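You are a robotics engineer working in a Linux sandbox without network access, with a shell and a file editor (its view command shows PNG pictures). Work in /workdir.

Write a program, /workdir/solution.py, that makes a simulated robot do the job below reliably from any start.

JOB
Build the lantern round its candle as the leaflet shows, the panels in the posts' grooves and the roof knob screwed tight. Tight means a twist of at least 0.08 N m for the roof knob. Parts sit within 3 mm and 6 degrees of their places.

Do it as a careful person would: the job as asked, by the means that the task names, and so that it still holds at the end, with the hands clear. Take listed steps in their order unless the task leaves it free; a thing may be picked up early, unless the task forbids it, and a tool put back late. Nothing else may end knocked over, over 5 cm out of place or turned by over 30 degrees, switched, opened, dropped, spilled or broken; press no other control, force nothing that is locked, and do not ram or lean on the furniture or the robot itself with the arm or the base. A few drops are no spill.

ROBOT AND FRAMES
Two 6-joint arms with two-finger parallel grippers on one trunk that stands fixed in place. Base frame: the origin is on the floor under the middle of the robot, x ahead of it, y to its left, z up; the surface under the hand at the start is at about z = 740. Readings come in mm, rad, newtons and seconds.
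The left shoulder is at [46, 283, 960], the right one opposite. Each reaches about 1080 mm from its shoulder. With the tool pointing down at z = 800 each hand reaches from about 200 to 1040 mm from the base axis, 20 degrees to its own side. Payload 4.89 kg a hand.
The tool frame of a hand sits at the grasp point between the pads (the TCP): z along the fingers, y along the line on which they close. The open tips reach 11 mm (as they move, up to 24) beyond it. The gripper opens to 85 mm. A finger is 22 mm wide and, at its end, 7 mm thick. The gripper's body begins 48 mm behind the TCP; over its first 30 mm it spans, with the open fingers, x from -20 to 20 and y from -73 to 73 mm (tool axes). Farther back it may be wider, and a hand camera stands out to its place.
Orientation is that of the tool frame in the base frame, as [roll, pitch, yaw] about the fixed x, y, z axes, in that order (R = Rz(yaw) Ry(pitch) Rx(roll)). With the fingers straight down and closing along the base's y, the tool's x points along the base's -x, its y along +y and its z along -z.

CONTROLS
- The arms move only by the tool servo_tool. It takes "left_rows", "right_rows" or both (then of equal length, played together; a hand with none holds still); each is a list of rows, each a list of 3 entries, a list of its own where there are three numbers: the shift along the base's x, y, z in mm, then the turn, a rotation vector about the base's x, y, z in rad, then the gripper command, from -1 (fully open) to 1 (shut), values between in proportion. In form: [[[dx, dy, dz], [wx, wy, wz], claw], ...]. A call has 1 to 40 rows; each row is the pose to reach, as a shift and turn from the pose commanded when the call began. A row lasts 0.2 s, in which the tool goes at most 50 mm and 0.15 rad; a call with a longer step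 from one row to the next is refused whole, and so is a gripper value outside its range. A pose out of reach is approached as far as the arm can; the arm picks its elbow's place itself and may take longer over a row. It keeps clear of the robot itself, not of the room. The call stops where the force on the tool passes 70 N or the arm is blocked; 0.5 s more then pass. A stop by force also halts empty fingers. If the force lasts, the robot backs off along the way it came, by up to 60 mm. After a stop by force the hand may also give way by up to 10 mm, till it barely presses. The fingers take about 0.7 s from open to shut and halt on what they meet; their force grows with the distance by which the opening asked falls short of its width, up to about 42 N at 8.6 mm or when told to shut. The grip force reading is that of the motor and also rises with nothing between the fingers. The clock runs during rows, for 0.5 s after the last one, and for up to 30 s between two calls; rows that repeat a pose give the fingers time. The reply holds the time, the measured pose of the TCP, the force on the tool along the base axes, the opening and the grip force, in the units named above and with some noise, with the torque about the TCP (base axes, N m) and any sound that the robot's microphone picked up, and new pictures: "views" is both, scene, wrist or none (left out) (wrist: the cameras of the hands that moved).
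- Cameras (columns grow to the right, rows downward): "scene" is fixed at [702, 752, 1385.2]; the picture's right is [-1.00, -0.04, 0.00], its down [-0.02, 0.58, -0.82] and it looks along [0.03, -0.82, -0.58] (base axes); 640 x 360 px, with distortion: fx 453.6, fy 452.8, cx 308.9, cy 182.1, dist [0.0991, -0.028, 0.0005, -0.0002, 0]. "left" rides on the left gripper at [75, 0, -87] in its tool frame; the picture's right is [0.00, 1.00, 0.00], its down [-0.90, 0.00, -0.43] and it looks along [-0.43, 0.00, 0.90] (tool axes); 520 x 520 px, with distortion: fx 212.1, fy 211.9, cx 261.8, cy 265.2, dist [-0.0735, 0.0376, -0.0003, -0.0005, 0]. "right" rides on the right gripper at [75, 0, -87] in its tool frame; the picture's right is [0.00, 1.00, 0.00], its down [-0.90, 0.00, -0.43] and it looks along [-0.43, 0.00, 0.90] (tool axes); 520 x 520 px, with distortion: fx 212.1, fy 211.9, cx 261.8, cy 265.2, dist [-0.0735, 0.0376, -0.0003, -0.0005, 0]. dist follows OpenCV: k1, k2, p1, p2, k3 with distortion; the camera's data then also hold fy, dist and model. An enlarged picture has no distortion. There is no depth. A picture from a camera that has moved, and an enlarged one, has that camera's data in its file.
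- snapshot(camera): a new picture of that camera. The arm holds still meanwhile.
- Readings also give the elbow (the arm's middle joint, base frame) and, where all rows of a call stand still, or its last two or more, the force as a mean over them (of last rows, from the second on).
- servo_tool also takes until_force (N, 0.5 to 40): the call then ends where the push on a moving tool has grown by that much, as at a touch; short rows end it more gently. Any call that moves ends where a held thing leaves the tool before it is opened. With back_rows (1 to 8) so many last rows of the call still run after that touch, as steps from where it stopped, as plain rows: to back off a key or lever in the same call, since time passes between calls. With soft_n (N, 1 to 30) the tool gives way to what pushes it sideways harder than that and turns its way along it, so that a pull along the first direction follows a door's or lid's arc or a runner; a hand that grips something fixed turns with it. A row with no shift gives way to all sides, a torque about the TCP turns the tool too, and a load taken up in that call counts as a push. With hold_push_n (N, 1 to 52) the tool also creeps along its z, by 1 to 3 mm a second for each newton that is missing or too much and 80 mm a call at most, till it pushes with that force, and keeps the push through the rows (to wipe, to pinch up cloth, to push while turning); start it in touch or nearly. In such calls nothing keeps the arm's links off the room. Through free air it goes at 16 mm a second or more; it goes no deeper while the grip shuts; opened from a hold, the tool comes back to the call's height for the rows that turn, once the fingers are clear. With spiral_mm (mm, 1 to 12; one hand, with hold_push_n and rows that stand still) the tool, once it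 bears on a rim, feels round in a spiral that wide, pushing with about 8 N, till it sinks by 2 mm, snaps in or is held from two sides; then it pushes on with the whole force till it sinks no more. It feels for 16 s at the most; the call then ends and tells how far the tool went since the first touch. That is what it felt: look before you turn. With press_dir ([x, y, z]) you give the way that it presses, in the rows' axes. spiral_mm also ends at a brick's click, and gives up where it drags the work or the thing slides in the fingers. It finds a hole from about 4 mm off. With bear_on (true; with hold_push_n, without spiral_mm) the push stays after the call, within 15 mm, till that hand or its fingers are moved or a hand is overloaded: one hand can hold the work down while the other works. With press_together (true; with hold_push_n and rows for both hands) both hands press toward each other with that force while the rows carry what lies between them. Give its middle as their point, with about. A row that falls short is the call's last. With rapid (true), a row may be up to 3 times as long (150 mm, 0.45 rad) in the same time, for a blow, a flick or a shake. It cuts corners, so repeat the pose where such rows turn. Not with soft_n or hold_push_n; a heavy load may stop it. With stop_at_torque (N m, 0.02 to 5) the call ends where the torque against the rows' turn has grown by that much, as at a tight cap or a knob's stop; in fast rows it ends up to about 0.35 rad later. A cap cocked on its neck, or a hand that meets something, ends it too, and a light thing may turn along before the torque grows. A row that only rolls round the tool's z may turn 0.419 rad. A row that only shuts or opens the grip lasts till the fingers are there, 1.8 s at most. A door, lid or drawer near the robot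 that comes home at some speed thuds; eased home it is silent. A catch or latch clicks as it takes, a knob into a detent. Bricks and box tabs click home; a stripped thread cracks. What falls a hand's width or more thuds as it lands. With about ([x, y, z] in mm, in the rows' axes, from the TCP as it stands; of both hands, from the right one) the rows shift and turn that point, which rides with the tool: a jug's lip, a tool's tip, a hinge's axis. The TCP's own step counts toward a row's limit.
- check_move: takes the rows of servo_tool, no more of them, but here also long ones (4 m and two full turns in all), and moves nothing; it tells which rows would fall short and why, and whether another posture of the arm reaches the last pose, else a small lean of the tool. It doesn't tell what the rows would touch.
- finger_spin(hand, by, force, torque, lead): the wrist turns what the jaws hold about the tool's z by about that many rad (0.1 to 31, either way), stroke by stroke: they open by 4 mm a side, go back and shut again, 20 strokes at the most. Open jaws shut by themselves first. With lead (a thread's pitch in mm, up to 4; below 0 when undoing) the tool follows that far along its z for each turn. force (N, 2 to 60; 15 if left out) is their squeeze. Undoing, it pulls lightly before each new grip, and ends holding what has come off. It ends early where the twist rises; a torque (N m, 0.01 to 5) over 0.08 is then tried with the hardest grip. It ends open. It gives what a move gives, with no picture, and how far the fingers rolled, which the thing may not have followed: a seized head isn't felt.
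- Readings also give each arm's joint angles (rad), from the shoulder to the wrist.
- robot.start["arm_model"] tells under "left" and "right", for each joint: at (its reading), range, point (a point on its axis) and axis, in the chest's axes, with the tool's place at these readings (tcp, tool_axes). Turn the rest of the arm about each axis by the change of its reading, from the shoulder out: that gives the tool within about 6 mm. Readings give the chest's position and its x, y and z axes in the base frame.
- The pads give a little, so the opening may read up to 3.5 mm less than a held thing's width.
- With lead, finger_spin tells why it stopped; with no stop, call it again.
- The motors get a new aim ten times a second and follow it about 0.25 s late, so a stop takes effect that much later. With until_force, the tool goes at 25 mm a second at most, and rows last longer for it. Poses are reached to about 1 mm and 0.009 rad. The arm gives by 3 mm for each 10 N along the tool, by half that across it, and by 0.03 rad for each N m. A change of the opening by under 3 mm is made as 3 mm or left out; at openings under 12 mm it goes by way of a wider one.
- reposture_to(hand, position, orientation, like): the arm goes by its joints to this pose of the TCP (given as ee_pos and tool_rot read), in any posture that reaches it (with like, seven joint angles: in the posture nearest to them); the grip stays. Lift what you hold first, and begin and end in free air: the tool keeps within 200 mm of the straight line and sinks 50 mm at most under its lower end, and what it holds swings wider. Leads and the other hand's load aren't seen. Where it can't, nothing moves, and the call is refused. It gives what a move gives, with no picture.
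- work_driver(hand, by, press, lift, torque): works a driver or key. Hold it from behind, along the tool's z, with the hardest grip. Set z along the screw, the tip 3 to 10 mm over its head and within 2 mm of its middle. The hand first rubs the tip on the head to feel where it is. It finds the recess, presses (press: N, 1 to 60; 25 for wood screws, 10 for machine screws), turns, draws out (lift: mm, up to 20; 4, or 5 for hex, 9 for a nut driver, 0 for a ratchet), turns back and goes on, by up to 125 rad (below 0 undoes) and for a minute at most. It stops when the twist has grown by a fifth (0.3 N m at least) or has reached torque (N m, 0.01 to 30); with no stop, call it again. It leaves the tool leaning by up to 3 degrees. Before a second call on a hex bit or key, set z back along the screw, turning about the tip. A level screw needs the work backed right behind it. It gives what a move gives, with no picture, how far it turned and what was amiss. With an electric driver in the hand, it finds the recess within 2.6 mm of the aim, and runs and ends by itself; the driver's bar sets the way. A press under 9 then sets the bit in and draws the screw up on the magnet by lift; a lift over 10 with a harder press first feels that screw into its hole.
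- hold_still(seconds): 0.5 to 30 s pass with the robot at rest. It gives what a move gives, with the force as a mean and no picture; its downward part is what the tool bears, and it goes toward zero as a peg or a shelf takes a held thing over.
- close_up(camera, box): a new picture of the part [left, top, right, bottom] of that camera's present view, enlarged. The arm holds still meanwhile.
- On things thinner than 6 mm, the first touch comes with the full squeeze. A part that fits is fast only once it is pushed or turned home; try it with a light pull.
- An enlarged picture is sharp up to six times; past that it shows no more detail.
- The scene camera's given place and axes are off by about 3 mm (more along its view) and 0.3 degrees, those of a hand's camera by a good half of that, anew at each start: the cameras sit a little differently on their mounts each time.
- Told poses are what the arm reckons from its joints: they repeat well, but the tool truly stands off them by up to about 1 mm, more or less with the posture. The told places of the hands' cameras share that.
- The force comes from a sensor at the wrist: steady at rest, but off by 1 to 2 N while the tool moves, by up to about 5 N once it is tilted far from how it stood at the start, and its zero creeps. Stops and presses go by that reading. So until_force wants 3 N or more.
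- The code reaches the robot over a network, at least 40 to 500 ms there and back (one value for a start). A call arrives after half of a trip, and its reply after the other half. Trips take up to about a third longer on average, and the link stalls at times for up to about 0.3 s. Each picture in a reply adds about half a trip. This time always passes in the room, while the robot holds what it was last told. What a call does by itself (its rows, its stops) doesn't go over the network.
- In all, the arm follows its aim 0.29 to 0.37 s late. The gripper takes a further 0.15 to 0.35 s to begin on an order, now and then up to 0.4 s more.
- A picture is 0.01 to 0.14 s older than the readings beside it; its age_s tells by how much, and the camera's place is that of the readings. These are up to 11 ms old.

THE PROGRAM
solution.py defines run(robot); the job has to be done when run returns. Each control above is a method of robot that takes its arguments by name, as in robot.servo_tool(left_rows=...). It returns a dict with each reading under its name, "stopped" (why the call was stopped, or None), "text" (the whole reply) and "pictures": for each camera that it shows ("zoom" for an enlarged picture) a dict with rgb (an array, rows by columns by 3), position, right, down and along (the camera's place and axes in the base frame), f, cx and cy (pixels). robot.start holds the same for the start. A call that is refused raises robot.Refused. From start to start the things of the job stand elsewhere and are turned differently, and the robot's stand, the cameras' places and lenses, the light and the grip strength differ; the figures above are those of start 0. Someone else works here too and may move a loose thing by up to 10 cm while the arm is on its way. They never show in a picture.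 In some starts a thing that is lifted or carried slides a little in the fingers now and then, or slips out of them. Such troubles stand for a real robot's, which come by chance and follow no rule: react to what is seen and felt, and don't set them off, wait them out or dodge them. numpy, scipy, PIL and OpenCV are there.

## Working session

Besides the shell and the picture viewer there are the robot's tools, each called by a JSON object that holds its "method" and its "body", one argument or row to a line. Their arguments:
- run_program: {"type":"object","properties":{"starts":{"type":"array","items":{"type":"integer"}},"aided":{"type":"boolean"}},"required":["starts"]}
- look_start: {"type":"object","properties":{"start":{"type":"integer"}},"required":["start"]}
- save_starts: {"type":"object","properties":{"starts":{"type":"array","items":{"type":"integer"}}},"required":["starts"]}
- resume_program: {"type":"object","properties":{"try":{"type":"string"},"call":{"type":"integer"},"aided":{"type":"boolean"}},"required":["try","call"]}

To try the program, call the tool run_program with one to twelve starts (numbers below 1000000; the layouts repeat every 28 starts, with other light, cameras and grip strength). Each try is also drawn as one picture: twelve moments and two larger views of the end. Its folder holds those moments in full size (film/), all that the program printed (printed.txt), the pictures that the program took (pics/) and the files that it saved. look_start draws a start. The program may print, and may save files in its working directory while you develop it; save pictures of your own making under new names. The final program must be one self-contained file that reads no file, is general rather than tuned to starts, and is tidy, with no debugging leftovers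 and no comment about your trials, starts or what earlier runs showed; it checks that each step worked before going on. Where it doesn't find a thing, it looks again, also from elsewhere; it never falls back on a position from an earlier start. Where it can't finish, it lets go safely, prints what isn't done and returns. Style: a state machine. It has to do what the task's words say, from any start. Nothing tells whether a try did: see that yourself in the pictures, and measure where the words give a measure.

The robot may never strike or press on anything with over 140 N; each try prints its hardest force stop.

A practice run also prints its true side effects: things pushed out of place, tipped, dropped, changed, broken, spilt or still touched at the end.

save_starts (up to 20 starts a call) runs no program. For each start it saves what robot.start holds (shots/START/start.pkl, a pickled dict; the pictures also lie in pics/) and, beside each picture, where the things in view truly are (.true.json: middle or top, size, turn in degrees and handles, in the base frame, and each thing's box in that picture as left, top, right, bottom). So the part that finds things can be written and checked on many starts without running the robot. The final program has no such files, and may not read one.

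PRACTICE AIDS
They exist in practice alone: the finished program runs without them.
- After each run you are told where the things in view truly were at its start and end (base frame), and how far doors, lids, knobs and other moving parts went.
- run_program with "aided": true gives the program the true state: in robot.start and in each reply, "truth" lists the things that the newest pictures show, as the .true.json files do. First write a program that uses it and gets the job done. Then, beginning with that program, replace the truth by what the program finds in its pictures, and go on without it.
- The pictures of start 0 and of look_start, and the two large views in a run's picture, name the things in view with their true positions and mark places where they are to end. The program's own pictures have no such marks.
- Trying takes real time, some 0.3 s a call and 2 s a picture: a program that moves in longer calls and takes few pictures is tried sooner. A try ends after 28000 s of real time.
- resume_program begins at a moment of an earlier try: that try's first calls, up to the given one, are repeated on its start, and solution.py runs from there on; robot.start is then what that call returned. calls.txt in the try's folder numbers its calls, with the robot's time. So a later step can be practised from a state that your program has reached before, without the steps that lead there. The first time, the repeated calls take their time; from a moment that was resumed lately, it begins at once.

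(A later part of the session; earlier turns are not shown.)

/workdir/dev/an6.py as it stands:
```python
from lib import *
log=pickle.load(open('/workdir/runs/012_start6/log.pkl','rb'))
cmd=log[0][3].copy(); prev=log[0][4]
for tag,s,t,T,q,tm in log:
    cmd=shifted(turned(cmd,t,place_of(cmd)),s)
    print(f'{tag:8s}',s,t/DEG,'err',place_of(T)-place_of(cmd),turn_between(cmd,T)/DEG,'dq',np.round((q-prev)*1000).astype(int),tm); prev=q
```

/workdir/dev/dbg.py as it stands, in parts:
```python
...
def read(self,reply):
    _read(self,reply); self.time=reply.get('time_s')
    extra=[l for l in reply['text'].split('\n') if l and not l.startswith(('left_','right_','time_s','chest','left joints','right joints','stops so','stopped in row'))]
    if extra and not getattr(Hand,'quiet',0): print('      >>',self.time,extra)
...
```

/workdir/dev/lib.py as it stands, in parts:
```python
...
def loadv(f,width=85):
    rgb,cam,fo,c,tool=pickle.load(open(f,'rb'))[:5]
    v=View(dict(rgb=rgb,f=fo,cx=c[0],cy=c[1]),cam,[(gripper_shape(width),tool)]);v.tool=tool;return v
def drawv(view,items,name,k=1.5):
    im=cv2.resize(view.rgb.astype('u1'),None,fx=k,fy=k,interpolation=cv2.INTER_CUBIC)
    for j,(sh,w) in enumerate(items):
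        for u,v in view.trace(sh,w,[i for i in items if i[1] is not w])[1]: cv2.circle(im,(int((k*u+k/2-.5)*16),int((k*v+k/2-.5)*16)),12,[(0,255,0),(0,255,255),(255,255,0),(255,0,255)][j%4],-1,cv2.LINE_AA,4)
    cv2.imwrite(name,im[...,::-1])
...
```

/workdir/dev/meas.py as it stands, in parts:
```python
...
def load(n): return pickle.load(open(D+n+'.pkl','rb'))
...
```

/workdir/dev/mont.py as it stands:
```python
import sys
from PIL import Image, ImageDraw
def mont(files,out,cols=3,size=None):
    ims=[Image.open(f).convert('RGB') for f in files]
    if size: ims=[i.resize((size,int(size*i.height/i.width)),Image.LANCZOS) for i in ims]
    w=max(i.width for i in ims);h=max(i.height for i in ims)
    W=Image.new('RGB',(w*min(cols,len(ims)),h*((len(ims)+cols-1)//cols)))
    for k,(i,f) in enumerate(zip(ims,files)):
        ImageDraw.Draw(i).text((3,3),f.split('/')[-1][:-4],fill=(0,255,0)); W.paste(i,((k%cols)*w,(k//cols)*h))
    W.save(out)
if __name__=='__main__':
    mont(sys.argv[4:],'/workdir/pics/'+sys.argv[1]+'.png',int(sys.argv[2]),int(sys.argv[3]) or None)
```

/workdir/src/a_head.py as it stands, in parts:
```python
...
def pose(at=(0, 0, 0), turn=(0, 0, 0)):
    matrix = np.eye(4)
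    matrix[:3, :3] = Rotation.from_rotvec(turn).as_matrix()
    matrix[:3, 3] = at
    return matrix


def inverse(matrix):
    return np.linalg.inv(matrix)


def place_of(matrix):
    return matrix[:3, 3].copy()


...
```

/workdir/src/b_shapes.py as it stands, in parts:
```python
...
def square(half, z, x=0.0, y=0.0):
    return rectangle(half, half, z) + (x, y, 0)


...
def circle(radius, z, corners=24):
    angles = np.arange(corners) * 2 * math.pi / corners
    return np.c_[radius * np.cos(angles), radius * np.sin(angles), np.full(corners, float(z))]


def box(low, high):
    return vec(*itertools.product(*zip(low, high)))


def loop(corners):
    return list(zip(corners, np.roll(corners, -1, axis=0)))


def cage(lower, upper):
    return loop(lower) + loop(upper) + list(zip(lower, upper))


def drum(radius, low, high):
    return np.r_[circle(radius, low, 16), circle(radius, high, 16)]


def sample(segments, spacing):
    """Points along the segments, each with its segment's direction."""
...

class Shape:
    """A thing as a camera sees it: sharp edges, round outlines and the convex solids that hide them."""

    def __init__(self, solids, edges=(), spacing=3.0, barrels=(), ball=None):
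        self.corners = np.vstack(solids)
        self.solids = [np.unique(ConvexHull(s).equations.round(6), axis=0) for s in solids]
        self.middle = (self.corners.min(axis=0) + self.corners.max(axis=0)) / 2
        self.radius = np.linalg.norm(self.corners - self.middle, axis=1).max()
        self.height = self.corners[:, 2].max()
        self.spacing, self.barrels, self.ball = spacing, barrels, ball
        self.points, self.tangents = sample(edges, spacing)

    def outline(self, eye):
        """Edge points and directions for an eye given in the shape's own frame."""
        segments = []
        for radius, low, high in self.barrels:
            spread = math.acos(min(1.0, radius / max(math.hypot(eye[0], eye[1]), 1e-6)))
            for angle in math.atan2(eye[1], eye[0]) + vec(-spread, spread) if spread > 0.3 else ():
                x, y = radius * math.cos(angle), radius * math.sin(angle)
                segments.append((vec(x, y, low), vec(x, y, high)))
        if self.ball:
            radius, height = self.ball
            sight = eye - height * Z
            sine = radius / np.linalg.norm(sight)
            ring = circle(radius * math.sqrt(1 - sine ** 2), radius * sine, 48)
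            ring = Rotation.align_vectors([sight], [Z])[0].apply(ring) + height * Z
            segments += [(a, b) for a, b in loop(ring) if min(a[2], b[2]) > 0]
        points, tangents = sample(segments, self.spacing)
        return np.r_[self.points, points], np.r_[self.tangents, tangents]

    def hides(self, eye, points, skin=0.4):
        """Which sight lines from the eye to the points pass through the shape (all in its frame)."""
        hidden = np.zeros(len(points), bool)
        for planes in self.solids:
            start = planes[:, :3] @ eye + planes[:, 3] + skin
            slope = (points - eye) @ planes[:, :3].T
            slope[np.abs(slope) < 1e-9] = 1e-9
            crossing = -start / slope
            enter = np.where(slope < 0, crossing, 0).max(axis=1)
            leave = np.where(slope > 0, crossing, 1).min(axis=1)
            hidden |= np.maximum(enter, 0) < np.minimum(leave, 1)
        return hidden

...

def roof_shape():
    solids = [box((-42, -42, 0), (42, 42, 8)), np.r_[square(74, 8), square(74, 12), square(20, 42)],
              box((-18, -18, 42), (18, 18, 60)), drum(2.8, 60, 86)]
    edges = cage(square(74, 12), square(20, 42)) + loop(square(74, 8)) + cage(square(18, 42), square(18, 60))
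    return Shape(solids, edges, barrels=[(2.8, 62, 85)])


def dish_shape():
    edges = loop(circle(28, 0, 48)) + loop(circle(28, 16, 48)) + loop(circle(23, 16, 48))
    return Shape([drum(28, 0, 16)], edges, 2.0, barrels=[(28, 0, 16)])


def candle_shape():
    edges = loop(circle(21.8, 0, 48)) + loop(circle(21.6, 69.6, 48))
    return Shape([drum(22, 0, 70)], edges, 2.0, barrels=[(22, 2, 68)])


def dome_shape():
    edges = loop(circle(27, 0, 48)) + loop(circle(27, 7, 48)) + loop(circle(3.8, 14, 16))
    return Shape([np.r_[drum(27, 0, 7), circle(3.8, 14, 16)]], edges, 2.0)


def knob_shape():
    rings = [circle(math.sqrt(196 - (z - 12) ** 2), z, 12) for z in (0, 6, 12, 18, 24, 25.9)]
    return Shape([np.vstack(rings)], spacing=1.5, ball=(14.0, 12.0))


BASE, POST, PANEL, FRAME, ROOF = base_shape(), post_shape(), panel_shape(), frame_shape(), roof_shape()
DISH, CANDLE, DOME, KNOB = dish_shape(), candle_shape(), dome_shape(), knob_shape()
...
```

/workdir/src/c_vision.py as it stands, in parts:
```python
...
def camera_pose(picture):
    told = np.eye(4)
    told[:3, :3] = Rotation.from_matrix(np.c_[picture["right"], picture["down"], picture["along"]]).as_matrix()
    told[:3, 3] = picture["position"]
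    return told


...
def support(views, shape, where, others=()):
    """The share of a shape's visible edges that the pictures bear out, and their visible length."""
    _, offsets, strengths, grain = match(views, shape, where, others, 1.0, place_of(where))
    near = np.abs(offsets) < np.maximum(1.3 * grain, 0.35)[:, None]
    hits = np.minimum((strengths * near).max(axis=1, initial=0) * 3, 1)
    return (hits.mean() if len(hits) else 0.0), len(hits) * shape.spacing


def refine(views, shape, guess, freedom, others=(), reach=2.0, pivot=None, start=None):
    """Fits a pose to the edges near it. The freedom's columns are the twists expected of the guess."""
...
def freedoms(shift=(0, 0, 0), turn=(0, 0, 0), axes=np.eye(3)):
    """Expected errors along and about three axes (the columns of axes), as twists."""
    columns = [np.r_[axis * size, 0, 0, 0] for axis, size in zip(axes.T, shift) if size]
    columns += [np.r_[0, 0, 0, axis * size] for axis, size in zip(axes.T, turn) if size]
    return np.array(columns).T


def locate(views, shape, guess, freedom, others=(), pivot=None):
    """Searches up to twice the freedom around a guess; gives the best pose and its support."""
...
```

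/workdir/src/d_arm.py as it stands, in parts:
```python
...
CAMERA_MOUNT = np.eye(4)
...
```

```bash
cd /workdir/dev; sed -i 's/011_start6/012_start6/' an6.py; python3 an6.py | cut -c1-130
```

```text
wig      [0. 0. 0.] [0. 0. 0.] err [0. 0. 0.] [0. 0. 0.] dq [0 0 0 0 0 0] 3.9
wig      [0. 0. 0.] [0. 0. 0.] err [0. 0. 0.] [-0.   -0.   -0.17] dq [-1  0 -2  0 -2 -5] 5.5
wig      [0. 0. 0.] [0. 0. 0.] err [ 0.   0.  -0.1] [ 0.    0.   -0.11] dq [0 0 0 0 0 2] 7.1
wig      [0. 0. 0.] [0. 0. 0.] err [ 0.1  0.  -0.2] [-0.09  0.07 -0.03] dq [0 0 0 0 0 2] 8.7
rx.1     [0. 0. 0.] [0.1 0.  0. ] err [ 0.1  0.  -0.2] [-0.18  0.07 -0.2 ] dq [ 0  0  0  0 -2 -4] 10.3
rx.1     [0. 0. 0.] [0.1 0.  0. ] err [ 0.1 -0.1 -0.3] [-0.36 -0.02 -0.37] dq [ 0  0  0 -2  0 -2] 11.9
rx.1     [0. 0. 0.] [0.1 0.  0. ] err [ 0.1 -0.2 -0.2] [-0.46 -0.02 -0.2 ] dq [0 0 0 2 0 2] 13.5
rx.1     [0. 0. 0.] [0.1 0.  0. ] err [ 0.  -0.1 -0.3] [-0.22  0.22 -0.29] dq [ 1  2 -5 -9  5 -2] 15.2
rx.1     [0. 0. 0.] [0.1 0.  0. ] err [ 0.  -0.2 -0.2] [-0.32  0.22 -0.4 ] dq [0 0 0 0 0 0] 16.8
rx.1     [0. 0. 0.] [0.1 0.  0. ] err [ 0.  -0.2 -0.3] [-0.42  0.22  0.  ] dq [0 0 2 2 2 7] 18.4
rx.1     [0. 0. 0.] [0.1 0.  0. ] err [ 0.2  0.  -0.3] [-0.43  0.15 -0.26] dq [ 0  0  0  2  0 -5] 20.0
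rx.1     [0. 0. 0.] [0.1 0.  0. ] err [ 0.2  0.1 -0.3] [-0.49  0.11 -0.18] dq [ 2  0 -2 -2  2  2] 21.6
rx.1     [0. 0. 0.] [0.1 0.  0. ] err [ 0.3  0.2 -0.4] [-0.52  0.2  -0.18] dq [-2  0  0  0  0  0] 23.2
rx.1     [0. 0. 0.] [0.1 0.  0. ] err [ 0.2  0.  -0.3] [-0.04 -0.06 -0.31] dq [ 6  2  0  2 10 -2] 24.8
rx.1     [0. 0. 0.] [0.1 0.  0. ] err [ 0.2  0.  -0.3] [-0.22  0.01 -0.46] dq [ 0  0  0 -2 -1 -2] 26.4
rx.1     [0. 0. 0.] [0.1 0.  0. ] err [ 0.2  0.  -0.3] [-0.2  -0.01 -0.31] dq [0 0 0 2 1 2] 28.0
rz.1     [0. 0. 0.] [0.  0.  0.1] err [ 0.2  0.  -0.4] [-0.32  0.01 -0.04] dq [0 0 0 0 0 7] 29.6
rz.1     [0. 0. 0.] [0.  0.  0.1] err [ 0.3  0.1 -0.4] [-0.32  0.01 -0.14] dq [0 0 0 0 0 0] 31.3
rz.1     [0. 0. 0.] [0.  0.  0.1] err [0.3 0.1 0.3] [-0.32  0.01 -0.24] dq [ 0 -2 -2 -2  0  2] 32.9
rz.1     [0. 0. 0.] [0.  0.  0.1] err [0.3 0.1 0.3] [-0.32  0.01 -0.4 ] dq [ 0  0  0  0  0 -2] 34.5
rz.1     [0. 0. 0.] [0.  0.  0.1] err [0.3 0.  0.3] [-0.32  0.01 -0.21] dq [0 0 2 2 2 4] 36.1
rz.1     [0. 0. 0.] [0.  0.  0.1] err [ 0.3 -0.1  0.2] [-0.32  0.01 -0.43] dq [ 0  0  0  0 -2  0] 37.7
rz.1     [0. 0. 0.] [0.  0.  0.1] err [ 0.3 -0.2  0.2] [-0.29  0.05 -0.13] dq [0 0 0 0 2 7] 39.3
rz.1     [0. 0. 0.] [0.  0.  0.1] err [ 0.3 -0.1  0.3] [-0.36 -0.03 -0.34] dq [ 0  0  0  0  0 -4] 40.9
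rz.1     [0. 0. 0.] [0.  0.  0.1] err [ 0.4 -0.1  0.3] [-0.39 -0.08 -0.33] dq [0 0 0 0 0 2] 42.5
rz.1     [0. 0. 0.] [0.  0.  0.1] err [-0.1  0.6  0.4] [-0.44 -0.05 -0.27] dq [ 0 -2  2  1  0  3] 44.2
rz.1     [0. 0. 0.] [0.  0.  0.1] err [ 0.3 -0.5  0.2] [-0.4  -0.   -0.25] dq [ 0  2 -2  0  0  4] 45.8
rz.1     [0. 0. 0.] [0.  0.  0.1] err [ 0.  -0.3  0.3] [-0.44  0.03 -0.02] dq [0 0 2 0 2 3] 47.4
rz.1b    [0. 0. 0.] [ 0.   0.  -0.1] err [ 0.  -0.3  0.2] [-0.48 -0.01 -0.38] dq [ 0  0  0  0 -4 -7] 49.0
rz.1b    [0. 0. 0.] [ 0.   0.  -0.1] err [ 0.  -0.2  0.1] [-0.48 -0.01 -0.34] dq [ 0  0  0  0  0 -1] 50.6
rz.1b    [0. 0. 0.] [ 0.   0.  -0.1] err [ 0.  -0.1  0.1] [-0.41  0.08 -0.24] dq [ 0  0 -2 -1  2  1] 52.2
rz.1b    [0. 0. 0.] [ 0.   0.  -0.1] err [ 0.  -0.1  0.3] [-0.41  0.08 -0.25] dq [ 0  0  0  0  0 -3] 53.8
rz.1b    [0. 0. 0.] [ 0.   0.  -0.1] err [0.1 0.  0.5] [-0.44  0.04 -0.27] dq [ 0  0  0  0 -2 -2] 55.4
rz.1b    [0. 0. 0.] [ 0.   0.  -0.1] err [ 0.  -0.2  0.4] [-0.44 -0.04 -0.27] dq [ 0  0  0  0  0 -2] 57.0
rz.1b    [0. 0. 0.] [ 0.   0.  -0.1] err [ 0.  -0.2  0.5] [-0.44  0.04 -0.07] dq [0 0 0 0 0 2] 58.7
rz.1b    [0. 0. 0.] [ 0.   0.  -0.1] err [-0.1 -0.2 -0.3] [-0.44  0.04 -0.08] dq [ 0  0  2  0 -1 -2] 60.3
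rz.1b    [0. 0. 0.] [ 0.   0.  -0.1] err [-0.1 -0.3 -0.1] [-0.44  0.04 -0.38] dq [-2  0 -2  0 -2 -7] 61.9
rz.1b    [0. 0. 0.] [ 0.   0.  -0.1] err [ 0.  -0.2 -0.1] [-0.44 -0.04 -0.33] dq [ 0  0  0  0  0 -3] 63.5
rz.1b    [0. 0. 0.] [ 0.   0.  -0.1] err [-0.1 -0.4  0. ] [-0.44  0.04 -0.07] dq [0 0 2 0 0 5] 65.1
rz.1b    [0. 0. 0.] [ 0.   0.  -0.1] err [ 0.1 -0.6  0.2] [-0.02  0.21 -0.31] dq [ 3  4 -9 -9  7 -5] 66.7
ry.1     [0. 0. 0.] [0.  0.1 0. ] err [-0.2  0.5  0. ] [-0.   -0.05 -0.29] dq [-1 -4  5  5  0 -2] 68.3
ry.1     [0. 0. 0.] [0.  0.1 0. ] err [-0.6  0.   0.3] [-0.3   0.1  -0.27] dq [-2  0 -1 -5 -5  2] 69.9
ry.1     [0. 0. 0.] [0.  0.1 0. ] err [-0.1  0.   0. ] [-0.26 -0.04 -0.25] dq [2 2 0 2 1 0] 71.5
ry.1     [0. 0. 0.] [0.  0.1 0. ] err [ 0.3 -0.1  0.5] [-0.4   0.13 -0.27] dq [ -2   2  -5 -11  -3   0] 73.2
ry.1     [0. 0. 0.] [0.  0.1 0. ] err [ 0.4  0.  -0.2] [-0.36  0.07 -0.26] dq [0 0 0 2 0 0] 74.8
ry.1     [0. 0. 0.] [0.  0.1 0. ] err [0.3 0.  0. ] [-0.37  0.13 -0.23] dq [ 0  0 -2 -5  0  0] 76.4
ry.1     [0. 0. 0.] [0.  0.1 0. ] err [0.3 0.4 0.4] [-0.22  0.05 -0.26] dq [ 0  1 -4 -4  2  0] 78.0
ry.1     [0. 0. 0.] [0.  0.1 0. ] err [0.1 0.3 0.3] [-0.22 -0.05 -0.26] dq [ 0 -1  2  4  0  0] 79.6
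ry.1     [0. 0. 0.] [0.  0.1 0. ] err [0.  0.1 0.3] [-0.36  0.11 -0.16] dq [ 0  1 -3 -7 -4  0] 81.2
ry.1     [0. 0. 0.] [0.  0.1 0. ] err [-0.2 -0.1  0.1] [-0.27 -0.06 -0.13] dq [0 0 1 1 2 0] 82.8
ry.1     [0. 0. 0.] [0.  0.1 0. ] err [0.1 0.3 0.2] [-0.42  0.19 -0.15] dq [-2  2 -5 -8 -2  0] 84.5
ry.1     [0. 0. 0.] [0.  0.1 0. ] err [0.  0.4 0.1] [-0.39  0.22 -0.17] dq [ 0  0 -2 -4 -2  0] 86.1
x.1      [0.1 0.  0. ] [0. 0. 0.] err [-0.3  0.2 -0.1] [-0.39  0.22 -0.17] dq [0 2 0 0 0 0] 87.7
x.1      [0.1 0.  0. ] [0. 0. 0.] err [-0.4  0.2 -0.3] [-0.39  0.22 -0.17] dq [0 0 2 0 0 0] 89.3
x.1      [0.1 0.  0. ] [0. 0. 0.] err [-0.6  0.2 -0.2] [-0.39  0.22 -0.17] dq [0 0 0 0 0 0] 90.9
x.1      [0.1 0.  0. ] [0. 0. 0.] err [ 0.4 -0.1 -0.1] [-0.39  0.22 -0.17] dq [ 0  2 -3  0  0  0] 92.5
x.1      [0.1 0.  0. ] [0. 0. 0.] err [ 0.3 -0.1 -0.2] [-0.39  0.22 -0.17] dq [0 0 0 0 0 0] 94.1
x.1      [0.1 0.  0. ] [0. 0. 0.] err [ 0.1 -0.1  0. ] [-0.39  0.22 -0.17] dq [0 0 0 0 0 0] 95.7
x.1      [0.1 0.  0. ] [0. 0. 0.] err [-0.1 -0.1 -0.1] [-0.39  0.22 -0.17] dq [0 0 0 0 0 0] 97.3
x.1      [0.1 0.  0. ] [0. 0. 0.] err [-0.2 -0.1 -0.1] [-0.39  0.22 -0.17] dq [0 0 0 0 0 0] 99.0
x.1      [0.1 0.  0. ] [0. 0. 0.] err [-0.3 -0.1 -0.1] [-0.39  0.22 -0.17] dq [0 0 0 0 0 0] 100.6
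x.1      [0.1 0.  0. ] [0. 0. 0.] err [0.2 0.2 0.3] [-0.39  0.22 -0.17] dq [ 0  0 -2 -2  0  0] 102.2
x.1      [0.1 0.  0. ] [0. 0. 0.] err [0.1 0.2 0.3] [-0.39  0.22 -0.17] dq [0 0 0 0 0 0] 103.8
x.1      [0.1 0.  0. ] [0. 0. 0.] err [-0.1  0.2  0.4] [-0.39  0.22 -0.17] dq [0 0 0 0 0 0] 105.4
y.1      [0.  0.1 0. ] [0. 0. 0.] err [-0.   0.1  0.3] [-0.39  0.22 -0.17] dq [0 0 0 0 0 0] 107.0
y.1      [0.  0.1 0. ] [0. 0. 0.] err [0.1 0.  0.3] [-0.39  0.22 -0.17] dq [0 0 0 0 0 0] 108.6
y.1      [0.  0.1 0. ] [0. 0. 0.] err [ 0.1 -0.1  0.4] [-0.39  0.22 -0.17] dq [ 0  0 -2  0  0  0] 110.2
y.1      [0.  0.1 0. ] [0. 0. 0.] err [0.2 0.  0.4] [-0.39  0.22 -0.17] dq [0 0 0 0 0 0] 111.9
y.1      [0.  0.1 0. ] [0. 0. 0.] err [ 0.2 -0.1  0.5] [-0.39  0.22 -0.17] dq [ 0  0  0 -1  0  0] 113.5
y.1      [0.  0.1 0. ] [0. 0. 0.] err [-0.1  0.5  0.3] [-0.39  0.22 -0.17] dq [-2 -2  4  1  0 -2] 115.1
y.1      [0.  0.1 0. ] [0. 0. 0.] err [-0.1  0.3 -0.1] [-0.39  0.22 -0.17] dq [0 2 0 0 0 0] 116.7
y.1      [0.  0.1 0. ] [0. 0. 0.] err [-0.1  0.2 -0.2] [-0.39  0.22 -0.17] dq [0 0 0 0 0 0] 118.3
y.1      [0.  0.1 0. ] [0. 0. 0.] err [-0.1  0.1  0. ] [-0.39  0.22 -0.17] dq [0 0 0 0 0 0] 119.9
y.1      [0.  0.1 0. ] [0. 0. 0.] err [-0.1  0.  -0.2] [-0.39  0.22 -0.17] dq [0 0 0 0 0 0] 121.5
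y.1      [0.  0.1 0. ] [0. 0. 0.] err [-0.  -0.1 -0.1] [-0.39  0.22 -0.17] dq [0 0 0 0 0 0] 123.1
y.1      [0.  0.1 0. ] [0. 0. 0.] err [-0.  -0.2  0. ] [-0.39  0.22 -0.17] dq [ 0  0 -2  0  0  0] 124.8
```

```bash
cd /workdir; python3 - <<'EOF'
import re
p='src/b_shapes.py'; s=open(p).read()
s=s.replace('''def drum(radius, low, high):
    return np.r_[circle(radius, low, 16), circle(radius, high, 16)]
''','''def lathe(*profile, corners=48):
    """The corners of a round solid, from its (radius, z) pairs."""
    return np.vstack([circle(radius, z, corners) for radius, z in profile])
''')
a=s.index('class Shape:'); b=s.index('    def hides(')
s=s[:a]+'''class Shape:
    """A thing as a camera sees it: sharp edges, round outlines and the convex solids that hide them."""

    def __init__(self, solids=(), edges=(), spacing=3.0, rounds=()):
        solids = list(solids) + [lathe(*profile, corners=16) for profile in rounds]
        self.corners = np.vstack(solids)
        self.solids = [np.unique(ConvexHull(s).equations.round(6), axis=0) for s in solids]
        self.low, self.high = self.corners.min(axis=0), self.corners.max(axis=0)
        self.middle = (self.low + self.high) / 2
        self.spacing, self.rounds = spacing, [lathe(*profile) for profile in rounds]
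        self.points, self.tangents = sample(edges, spacing)

    def outline(self, eye):
        """Edge points and directions for an eye given in the shape's own frame."""
        segments = []
        for corners in self.rounds:
            seen = Rotation.align_vectors([Z], [corners.mean(axis=0) - eye])[0].apply(corners - eye)
            segments += loop(corners[ConvexHull(seen[:, :2] / seen[:, 2:]).vertices])
        points, tangents = sample(segments, self.spacing)
        return np.r_[self.points, points], np.r_[self.tangents, tangents]

'''+s[b:]
a=s.index('def roof_shape'); b=s.index('BASE, POST')
s=s[:a]+'''def roof_shape():
    solids = [box((-42.5, -42.5, 0), (42.5, 42.5, 8)), np.r_[square(74, 8), square(74, 12), square(21, 42)],
              box((-19, -19, 42), (19, 19, 62))]
    edges = cage(square(74, 12), square(21, 42)) + loop(square(74, 8)) + cage(square(19, 42), square(19, 62))
    return Shape(solids, edges, rounds=[((2.8, 62), (2.8, 85.5))])


def dish_shape():
    return Shape([], loop(circle(28, 16, 48)) + loop(circle(23, 16, 48)), 2.0, [((28, 0), (28, 16))])


def candle_shape():
    return Shape([], loop(circle(21.6, 69.6, 48)), 2.0, [((21.9, 0), (21.9, 69), (21, 70))])


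def dome_shape():
    edges = loop(circle(26.7, 8, 48)) + loop(circle(4.4, 14, 16))
    return Shape([], edges, 2.0, [((26.7, 0), (26.7, 8), (11, 14))])


def knob_shape():
    return Shape(spacing=1.5, rounds=[((9.5, 0), (13.9, 6), (13.9, 16), (11, 22), (4, 26))])


'''+s[b:]
open(p,'w').write(s)
EOF
cd dev; cat > t1.py <<'EOF'
from lib import *
r='/workdir/runs/'
jobs=[('010_start1/knob_under0','010_start1/knobW0',KNOB),('010_start1/knob_under65','010_start1/knobW65',KNOB),('010_start1/dome_under0','010_start1/domeW0',DOME),('010_start1/dome_under65','010_start1/domeW65',DOME),('010_start1/roof_under0','010_start1/roofW0',ROOF),
('006_start0/knob1',pose((818,-466,749)),KNOB),('006_start0/dome1',pose((925,-370,749)),DOME),('006_start0/dish1',pose((868,-291,749)),DISH),('006_start0/candle1',pose((884,-463,749)),CANDLE),('006_start0/roof1',pose((725,-255,749)),ROOF),('006_start0/roof2',pose((725,-255,749)),ROOF),('006_start0/roof3',pose((725,-255,749)),ROOF)]
for k,(f,W,sh) in enumerate(jobs):
    v=loadv(r+f+'.pkl')
    if isinstance(W,str): W=pickle.load(open(r+W+'.pkl','rb'))
    w,s=locate([v],sh,W,freedoms((3,3,0),axes=v.camera[:3,:3]))
    w=refine([v],sh,w,freedoms((2,2,3),axes=v.camera[:3,:3]))
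    print(f,s,support([v],sh,w),(place_of(w)-place_of(W))@v.camera[:3,:3])
    drawv(v,[(sh,w)],f'/workdir/pics/t{k:02d}.png')
EOF
python3 t1.py; python3 mont.py m1 4 500 ../pics/t0?.png ../pics/t1[01].png
```

```text
010_start1/knob_under0 0.813953488372093 (np.float64(0.7906976744186046), 129.0) [-0.05  1.86 -1.17]
010_start1/knob_under65 0.7399106040116279 (np.float64(0.771346110009378), 93.0) [0.13 1.7  1.27]
010_start1/dome_under0 0.8516633349495966 (np.float64(0.931522698915639), 296.0) [ 0.57  1.27 -4.1 ]
010_start1/dome_under65 0.612244882528646 (np.float64(0.515045525046525), 308.0) [ 0.37 -0.71  5.32]
010_start1/roof_under0 0.8097014925373134 (np.float64(0.9440298507462687), 804.0) [ 0.13  0.46 -3.57]Traceback (most recent call last):
  File "/workdir/dev/t1.py", line 6, in <module>
    v=loadv(r+f+'.pkl')
  File "/workdir/dev/lib.py", line 5, in loadv
    rgb,cam,fo,c,tool=pickle.load(open(f,'rb'))[:5]
                      ~~~~~~~~~~~~~~~~~~~~~~~~~^^^^
KeyError: slice(None, 5, None)
Traceback (most recent call last):
  File "/workdir/dev/mont.py", line 12, in <module>
    mont(sys.argv[4:],'/workdir/pics/'+sys.argv[1]+'.png',int(sys.argv[2]),int(sys.argv[3]) or None)
    ~~~~^^^^^^^^^^^^^^^^^^^^^^^^^^^^^^^^^^^^^^^^^^^^^^^^^^^^^^^^^^^^^^^^^^^^^^^^^^^^^^^^^^^^^^^^^^^^
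  File "/workdir/dev/mont.py", line 4, in mont
    ims=[Image.open(f).convert('RGB') for f in files]
         ~~~~~~~~~~^^^
FileNotFoundError: [Errno 2] No such file or directory: '../pics/t1[01].png'
```

View /workdir/pics/m1.png

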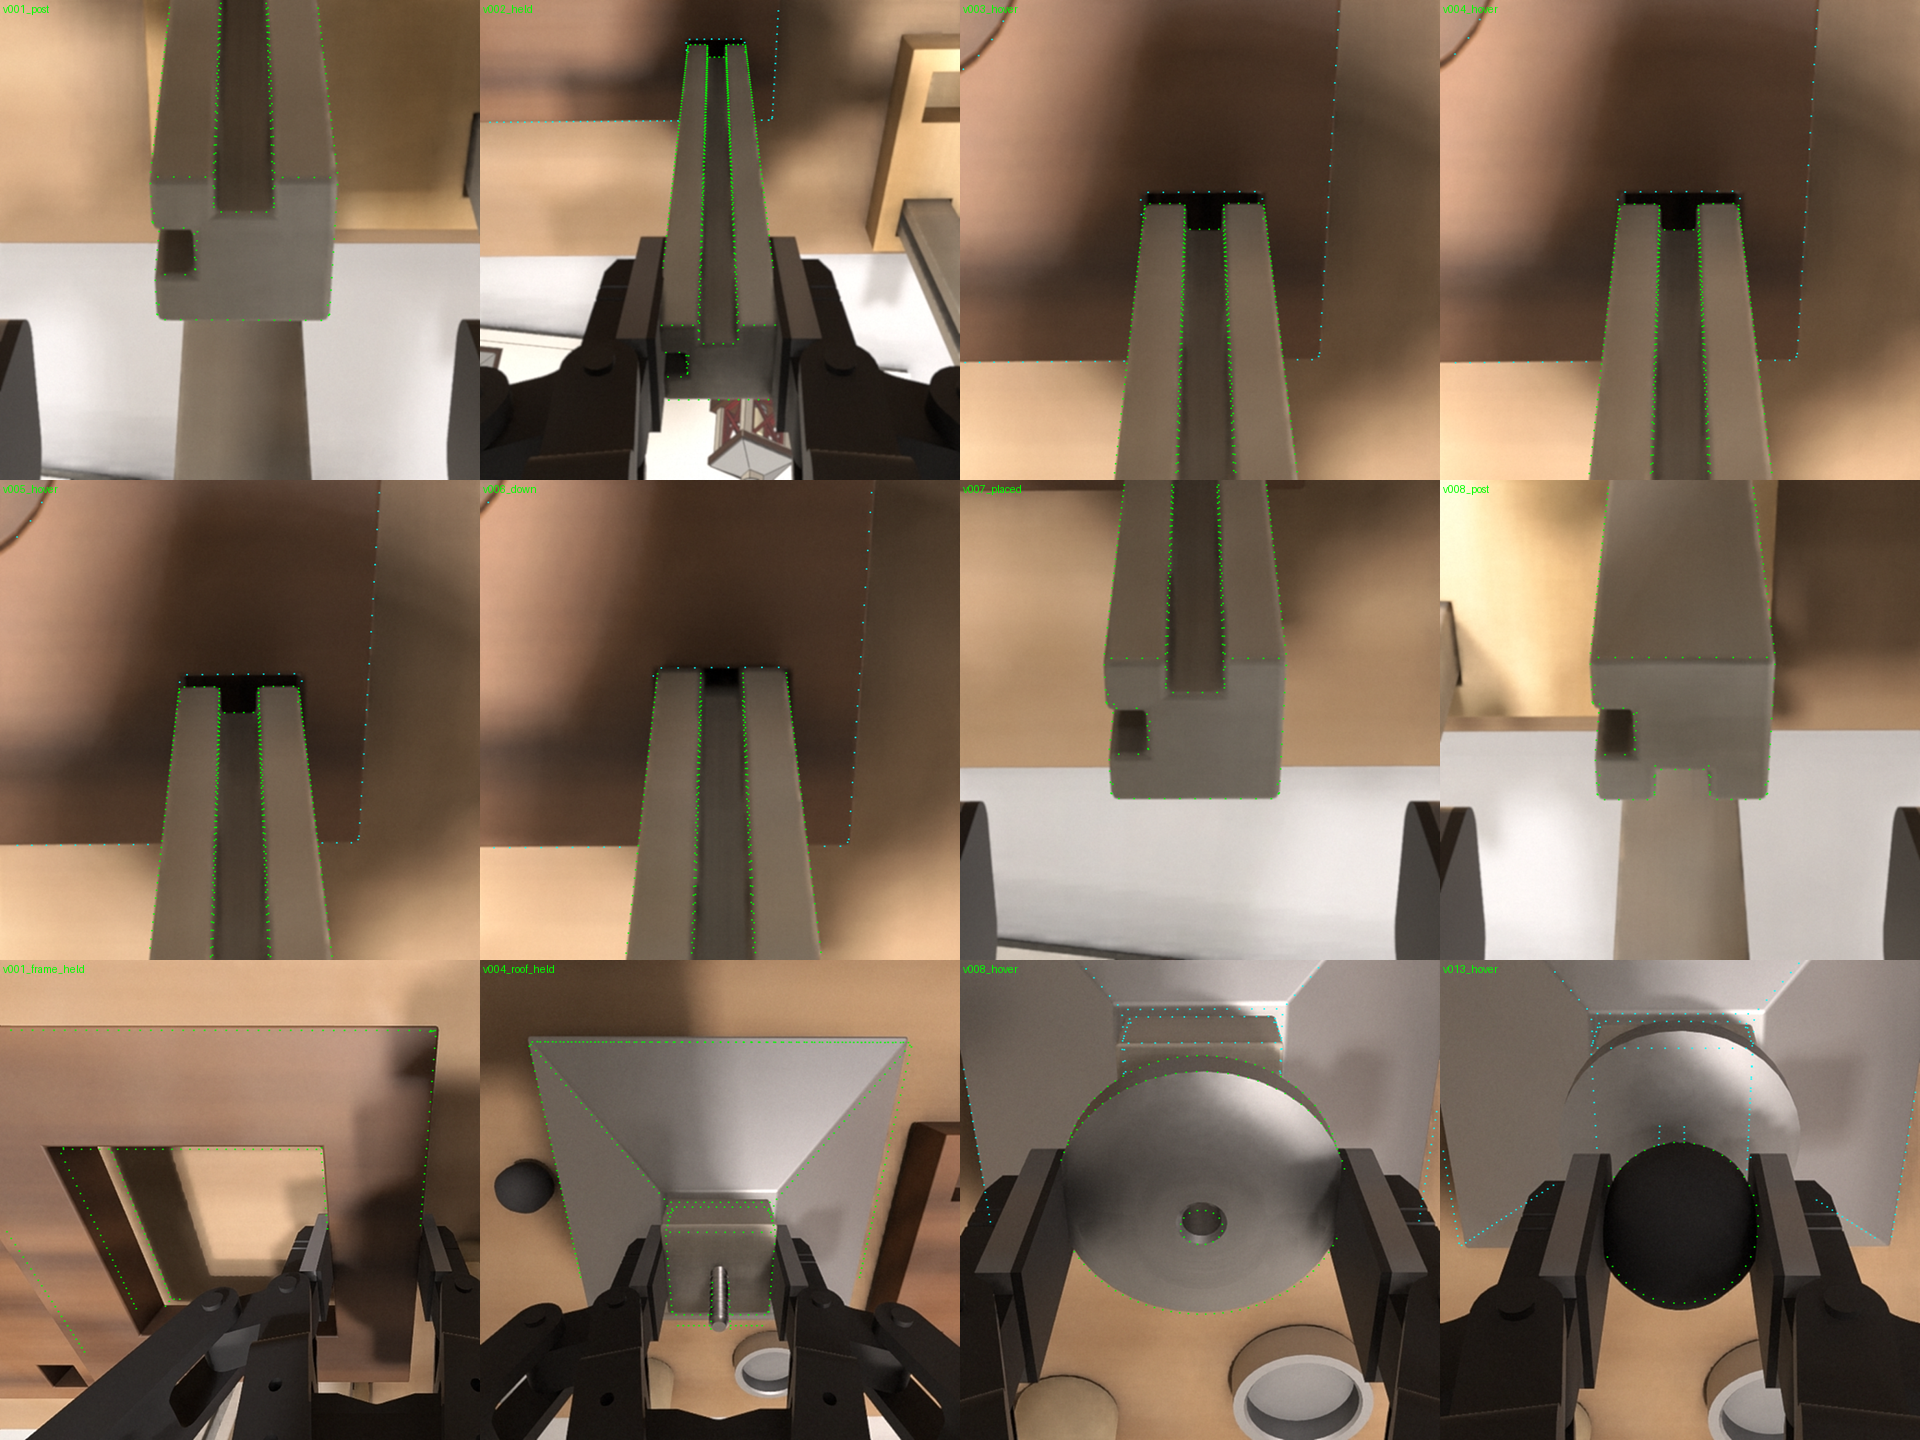

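```bash
cd /workdir/dev; python3 -c "
import pickle; d=pickle.load(open('../runs/006_start0/knob1.pkl','rb')); print({k:(v if k!='rgb' else v.shape) for k,v in d.items()})"
python3 - <<'EOF'
s=open('lib.py').read()
s=s.replace("    rgb,cam,fo,c,tool=pickle.load(open(f,'rb'))[:5]\n","    d=pickle.load(open(f,'rb'))\n    if isinstance(d,dict): d=d['rgb'],camera_pose(d),d['f'],(d['cx'],d['cy']),camera_pose(d)@inverse(CAMERA_MOUNT)\n    rgb,cam,fo,c,tool=d[:5]\n")
open('lib.py','w').write(s)
EOF
python3 t1.py; python3 mont.py m1 4 500 ../pics/t0?.png ../pics/t1[01].png
```

```text
{'position': array([ 738.5, -463.1, 1004.6]), 'right': array([-2.e-04,  1.e+00,  3.e-04]), 'down': array([8.136e-01, 1.000e-04, 5.814e-01]), 'along': array([ 5.814e-01,  4.000e-04, -8.136e-01]), 'f': 1249.5, 'cx': 282.5, 'cy': 656.8, 'age_s': 0.104, 'rgb': (520, 520, 3), 'tool': (array([ 827.8, -462.6,  931.2]), array([[-9.84376181e-01, -8.73082686e-04,  1.76076043e-01],
       [-5.83394145e-04,  9.99998390e-01,  1.69700531e-03],
       [-1.76077241e-01,  1.56776987e-03, -9.84375105e-01]])), 'width': 85.1, 'truth': [{'name': 'candle dish', 'centre': [868.0, -291.0, 757.0], 'size': [56.0, 56.0, 16.0], 'yaw': -163.0, 'tilt': 0, 'foot_top_z': [749.0, 765.0]}, {'name': 'pillar candle', 'centre': [884.0, -463.0, 787.0], 'size': [44.0, 44.0, 77.0], 'yaw': 74.0, 'tilt': 0, 'foot_top_z': [749.0, 826.0]}, {'name': 'corner post', 'centre': [852.0, 163.0, 823.0], 'size': [22.0, 22.0, 140.0], 'yaw': -90.0, 'tilt': 0, 'foot_top_z': [753.0, 893.0]}, {'name': 'crossed panel', 'centre': [770.0, 300.0, 810.0], 'size': [103.0, 6.0, 115.0], 'yaw': -90.0, 'tilt': 0, 'foot_top_z': [753.0, 868.0]}, {'name': 'corner post', 'centre': [852.0, 97.0, 823.0], 'size': [22.0, 22.0, 140.0], 'yaw': -180.0, 'tilt': 0, 'foot_top_z':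 [753.0, 893.0]}, {'name': 'crossed panel', 'centre': [820.0, 300.0, 810.0], 'size': [103.0, 6.0, 115.0], 'yaw': -90.0, 'tilt': 0, 'foot_top_z': [753.0, 868.0]}, {'name': 'corner post', 'centre': [918.0, 163.0, 823.0], 'size': [22.0, 22.0, 140.0], 'yaw': 0.0, 'tilt': 0, 'foot_top_z': [753.0, 893.0]}, {'name': 'crossed panel', 'centre': [870.0, 300.0, 810.0], 'size': [103.0, 6.0, 115.0], 'yaw': -90.0, 'tilt': 0, 'foot_top_z': [753.0, 868.0]}, {'name': 'corner post', 'centre': [918.0, 97.0, 823.0], 'size': [22.0, 22.0, 140.0], 'yaw': -90.0, 'tilt': 0, 'foot_top_z': [753.0, 893.0]}, {'name': 'crossed panel', 'centre': [920.0, 300.0, 810.0], 'size': [103.0, 6.0, 115.0], 'yaw': -90.0, 'tilt': 0, 'foot_top_z': [753.0, 868.0]}, {'name': 'top frame', 'centre': [718.0, 127.0, 758.0], 'size': [156.0, 156.0, 18.0], 'yaw': -90.0, 'tilt': 0, 'foot_top_z': [749.0, 767.0]}, {'name': 'lantern roof', 'centre': [725.0, -255.0, 792.0], 'size': [148.0, 148.0, 86.0], 'yaw': -90.0, 'tilt': 0, 'foot_top_z': [749.0, 835.0]}, {'name': 'cupola dome', 'centre': [925.0, -370.0, 756.0], 'size': [54.0, 51.0, 14.0], 'yaw': -168.0, 'tilt': 0, 'foot_top_z': [749.0, 763.0]}, {'name': 'roof knob', 'centre': [818.0, -466.0, 762.0], 'size': [28.0, 28.0, 26.0], 'yaw': -101.0, 'tilt': 0, 'foot_top_z': [749.0, 775.0]}, {'name': 'lantern leaflet', 'centre': [1113.0, -154.0, 873.0], 'size': [420.0, 193.0, 265.0], 'yaw': -98.0, 'tilt': 0, 'foot_top_z': [740.0, 1005.0]}, {'name': 'lantern base', 'centre': [775.0, -65.0, 764.0], 'size': [164.0, 164.0, 30.0], 'yaw': -90.0, 'tilt': 0, 'foot_top_z': [749.0, 779.0]}], 'side': 'right'}
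010_start1/knob_under0 0.813953488372093 (np.float64(0.7906976744186046), 129.0) [-0.05  1.86 -1.17]
010_start1/knob_under65 0.7399106040116279 (np.float64(0.771346110009378), 93.0) [0.13 1.7  1.27]
010_start1/dome_under0 0.8516633349495966 (np.float64(0.931522698915639), 296.0) [ 0.57  1.27 -4.1 ]
010_start1/dome_under65 0.612244882528646 (np.float64(0.515045525046525), 308.0) [ 0.37 -0.71  5.32]
010_start1/roof_under0 0.8097014925373134 (np.float64(0.9440298507462687), 804.0) [ 0.13  0.46 -3.57]
006_start0/knob1 0.8709677419354839 (np.float64(0.9838709677419355), 93.0) [-2.42  0.74  2.35]
006_start0/dome1 0.9656955323147552 (np.float64(0.9377564376703015), 432.0) [-2.44  0.78 -0.82]
006_start0/dish1 0.623617415169352 (np.float64(0.7761685438944321), 608.0) [-2.3   0.8   1.93]
006_start0/candle1 0.8780487804878049 (np.float64(0.8658536585365854), 328.0) [-2.44  0.15  0.75]
006_start0/roof1 0.6010537954542194 (np.float64(0.8816586756695691), 1626.0) [-2.43  0.48  3.06]
006_start0/roof2 0.727393696259739 (np.float64(0.8675213675213675), 1404.0) [-2.27  0.79  2.69]
006_start0/roof3 0.7254901960784313 (np.float64(0.786708229733992), 774.0) [-2.2   1.11  6.07]
```

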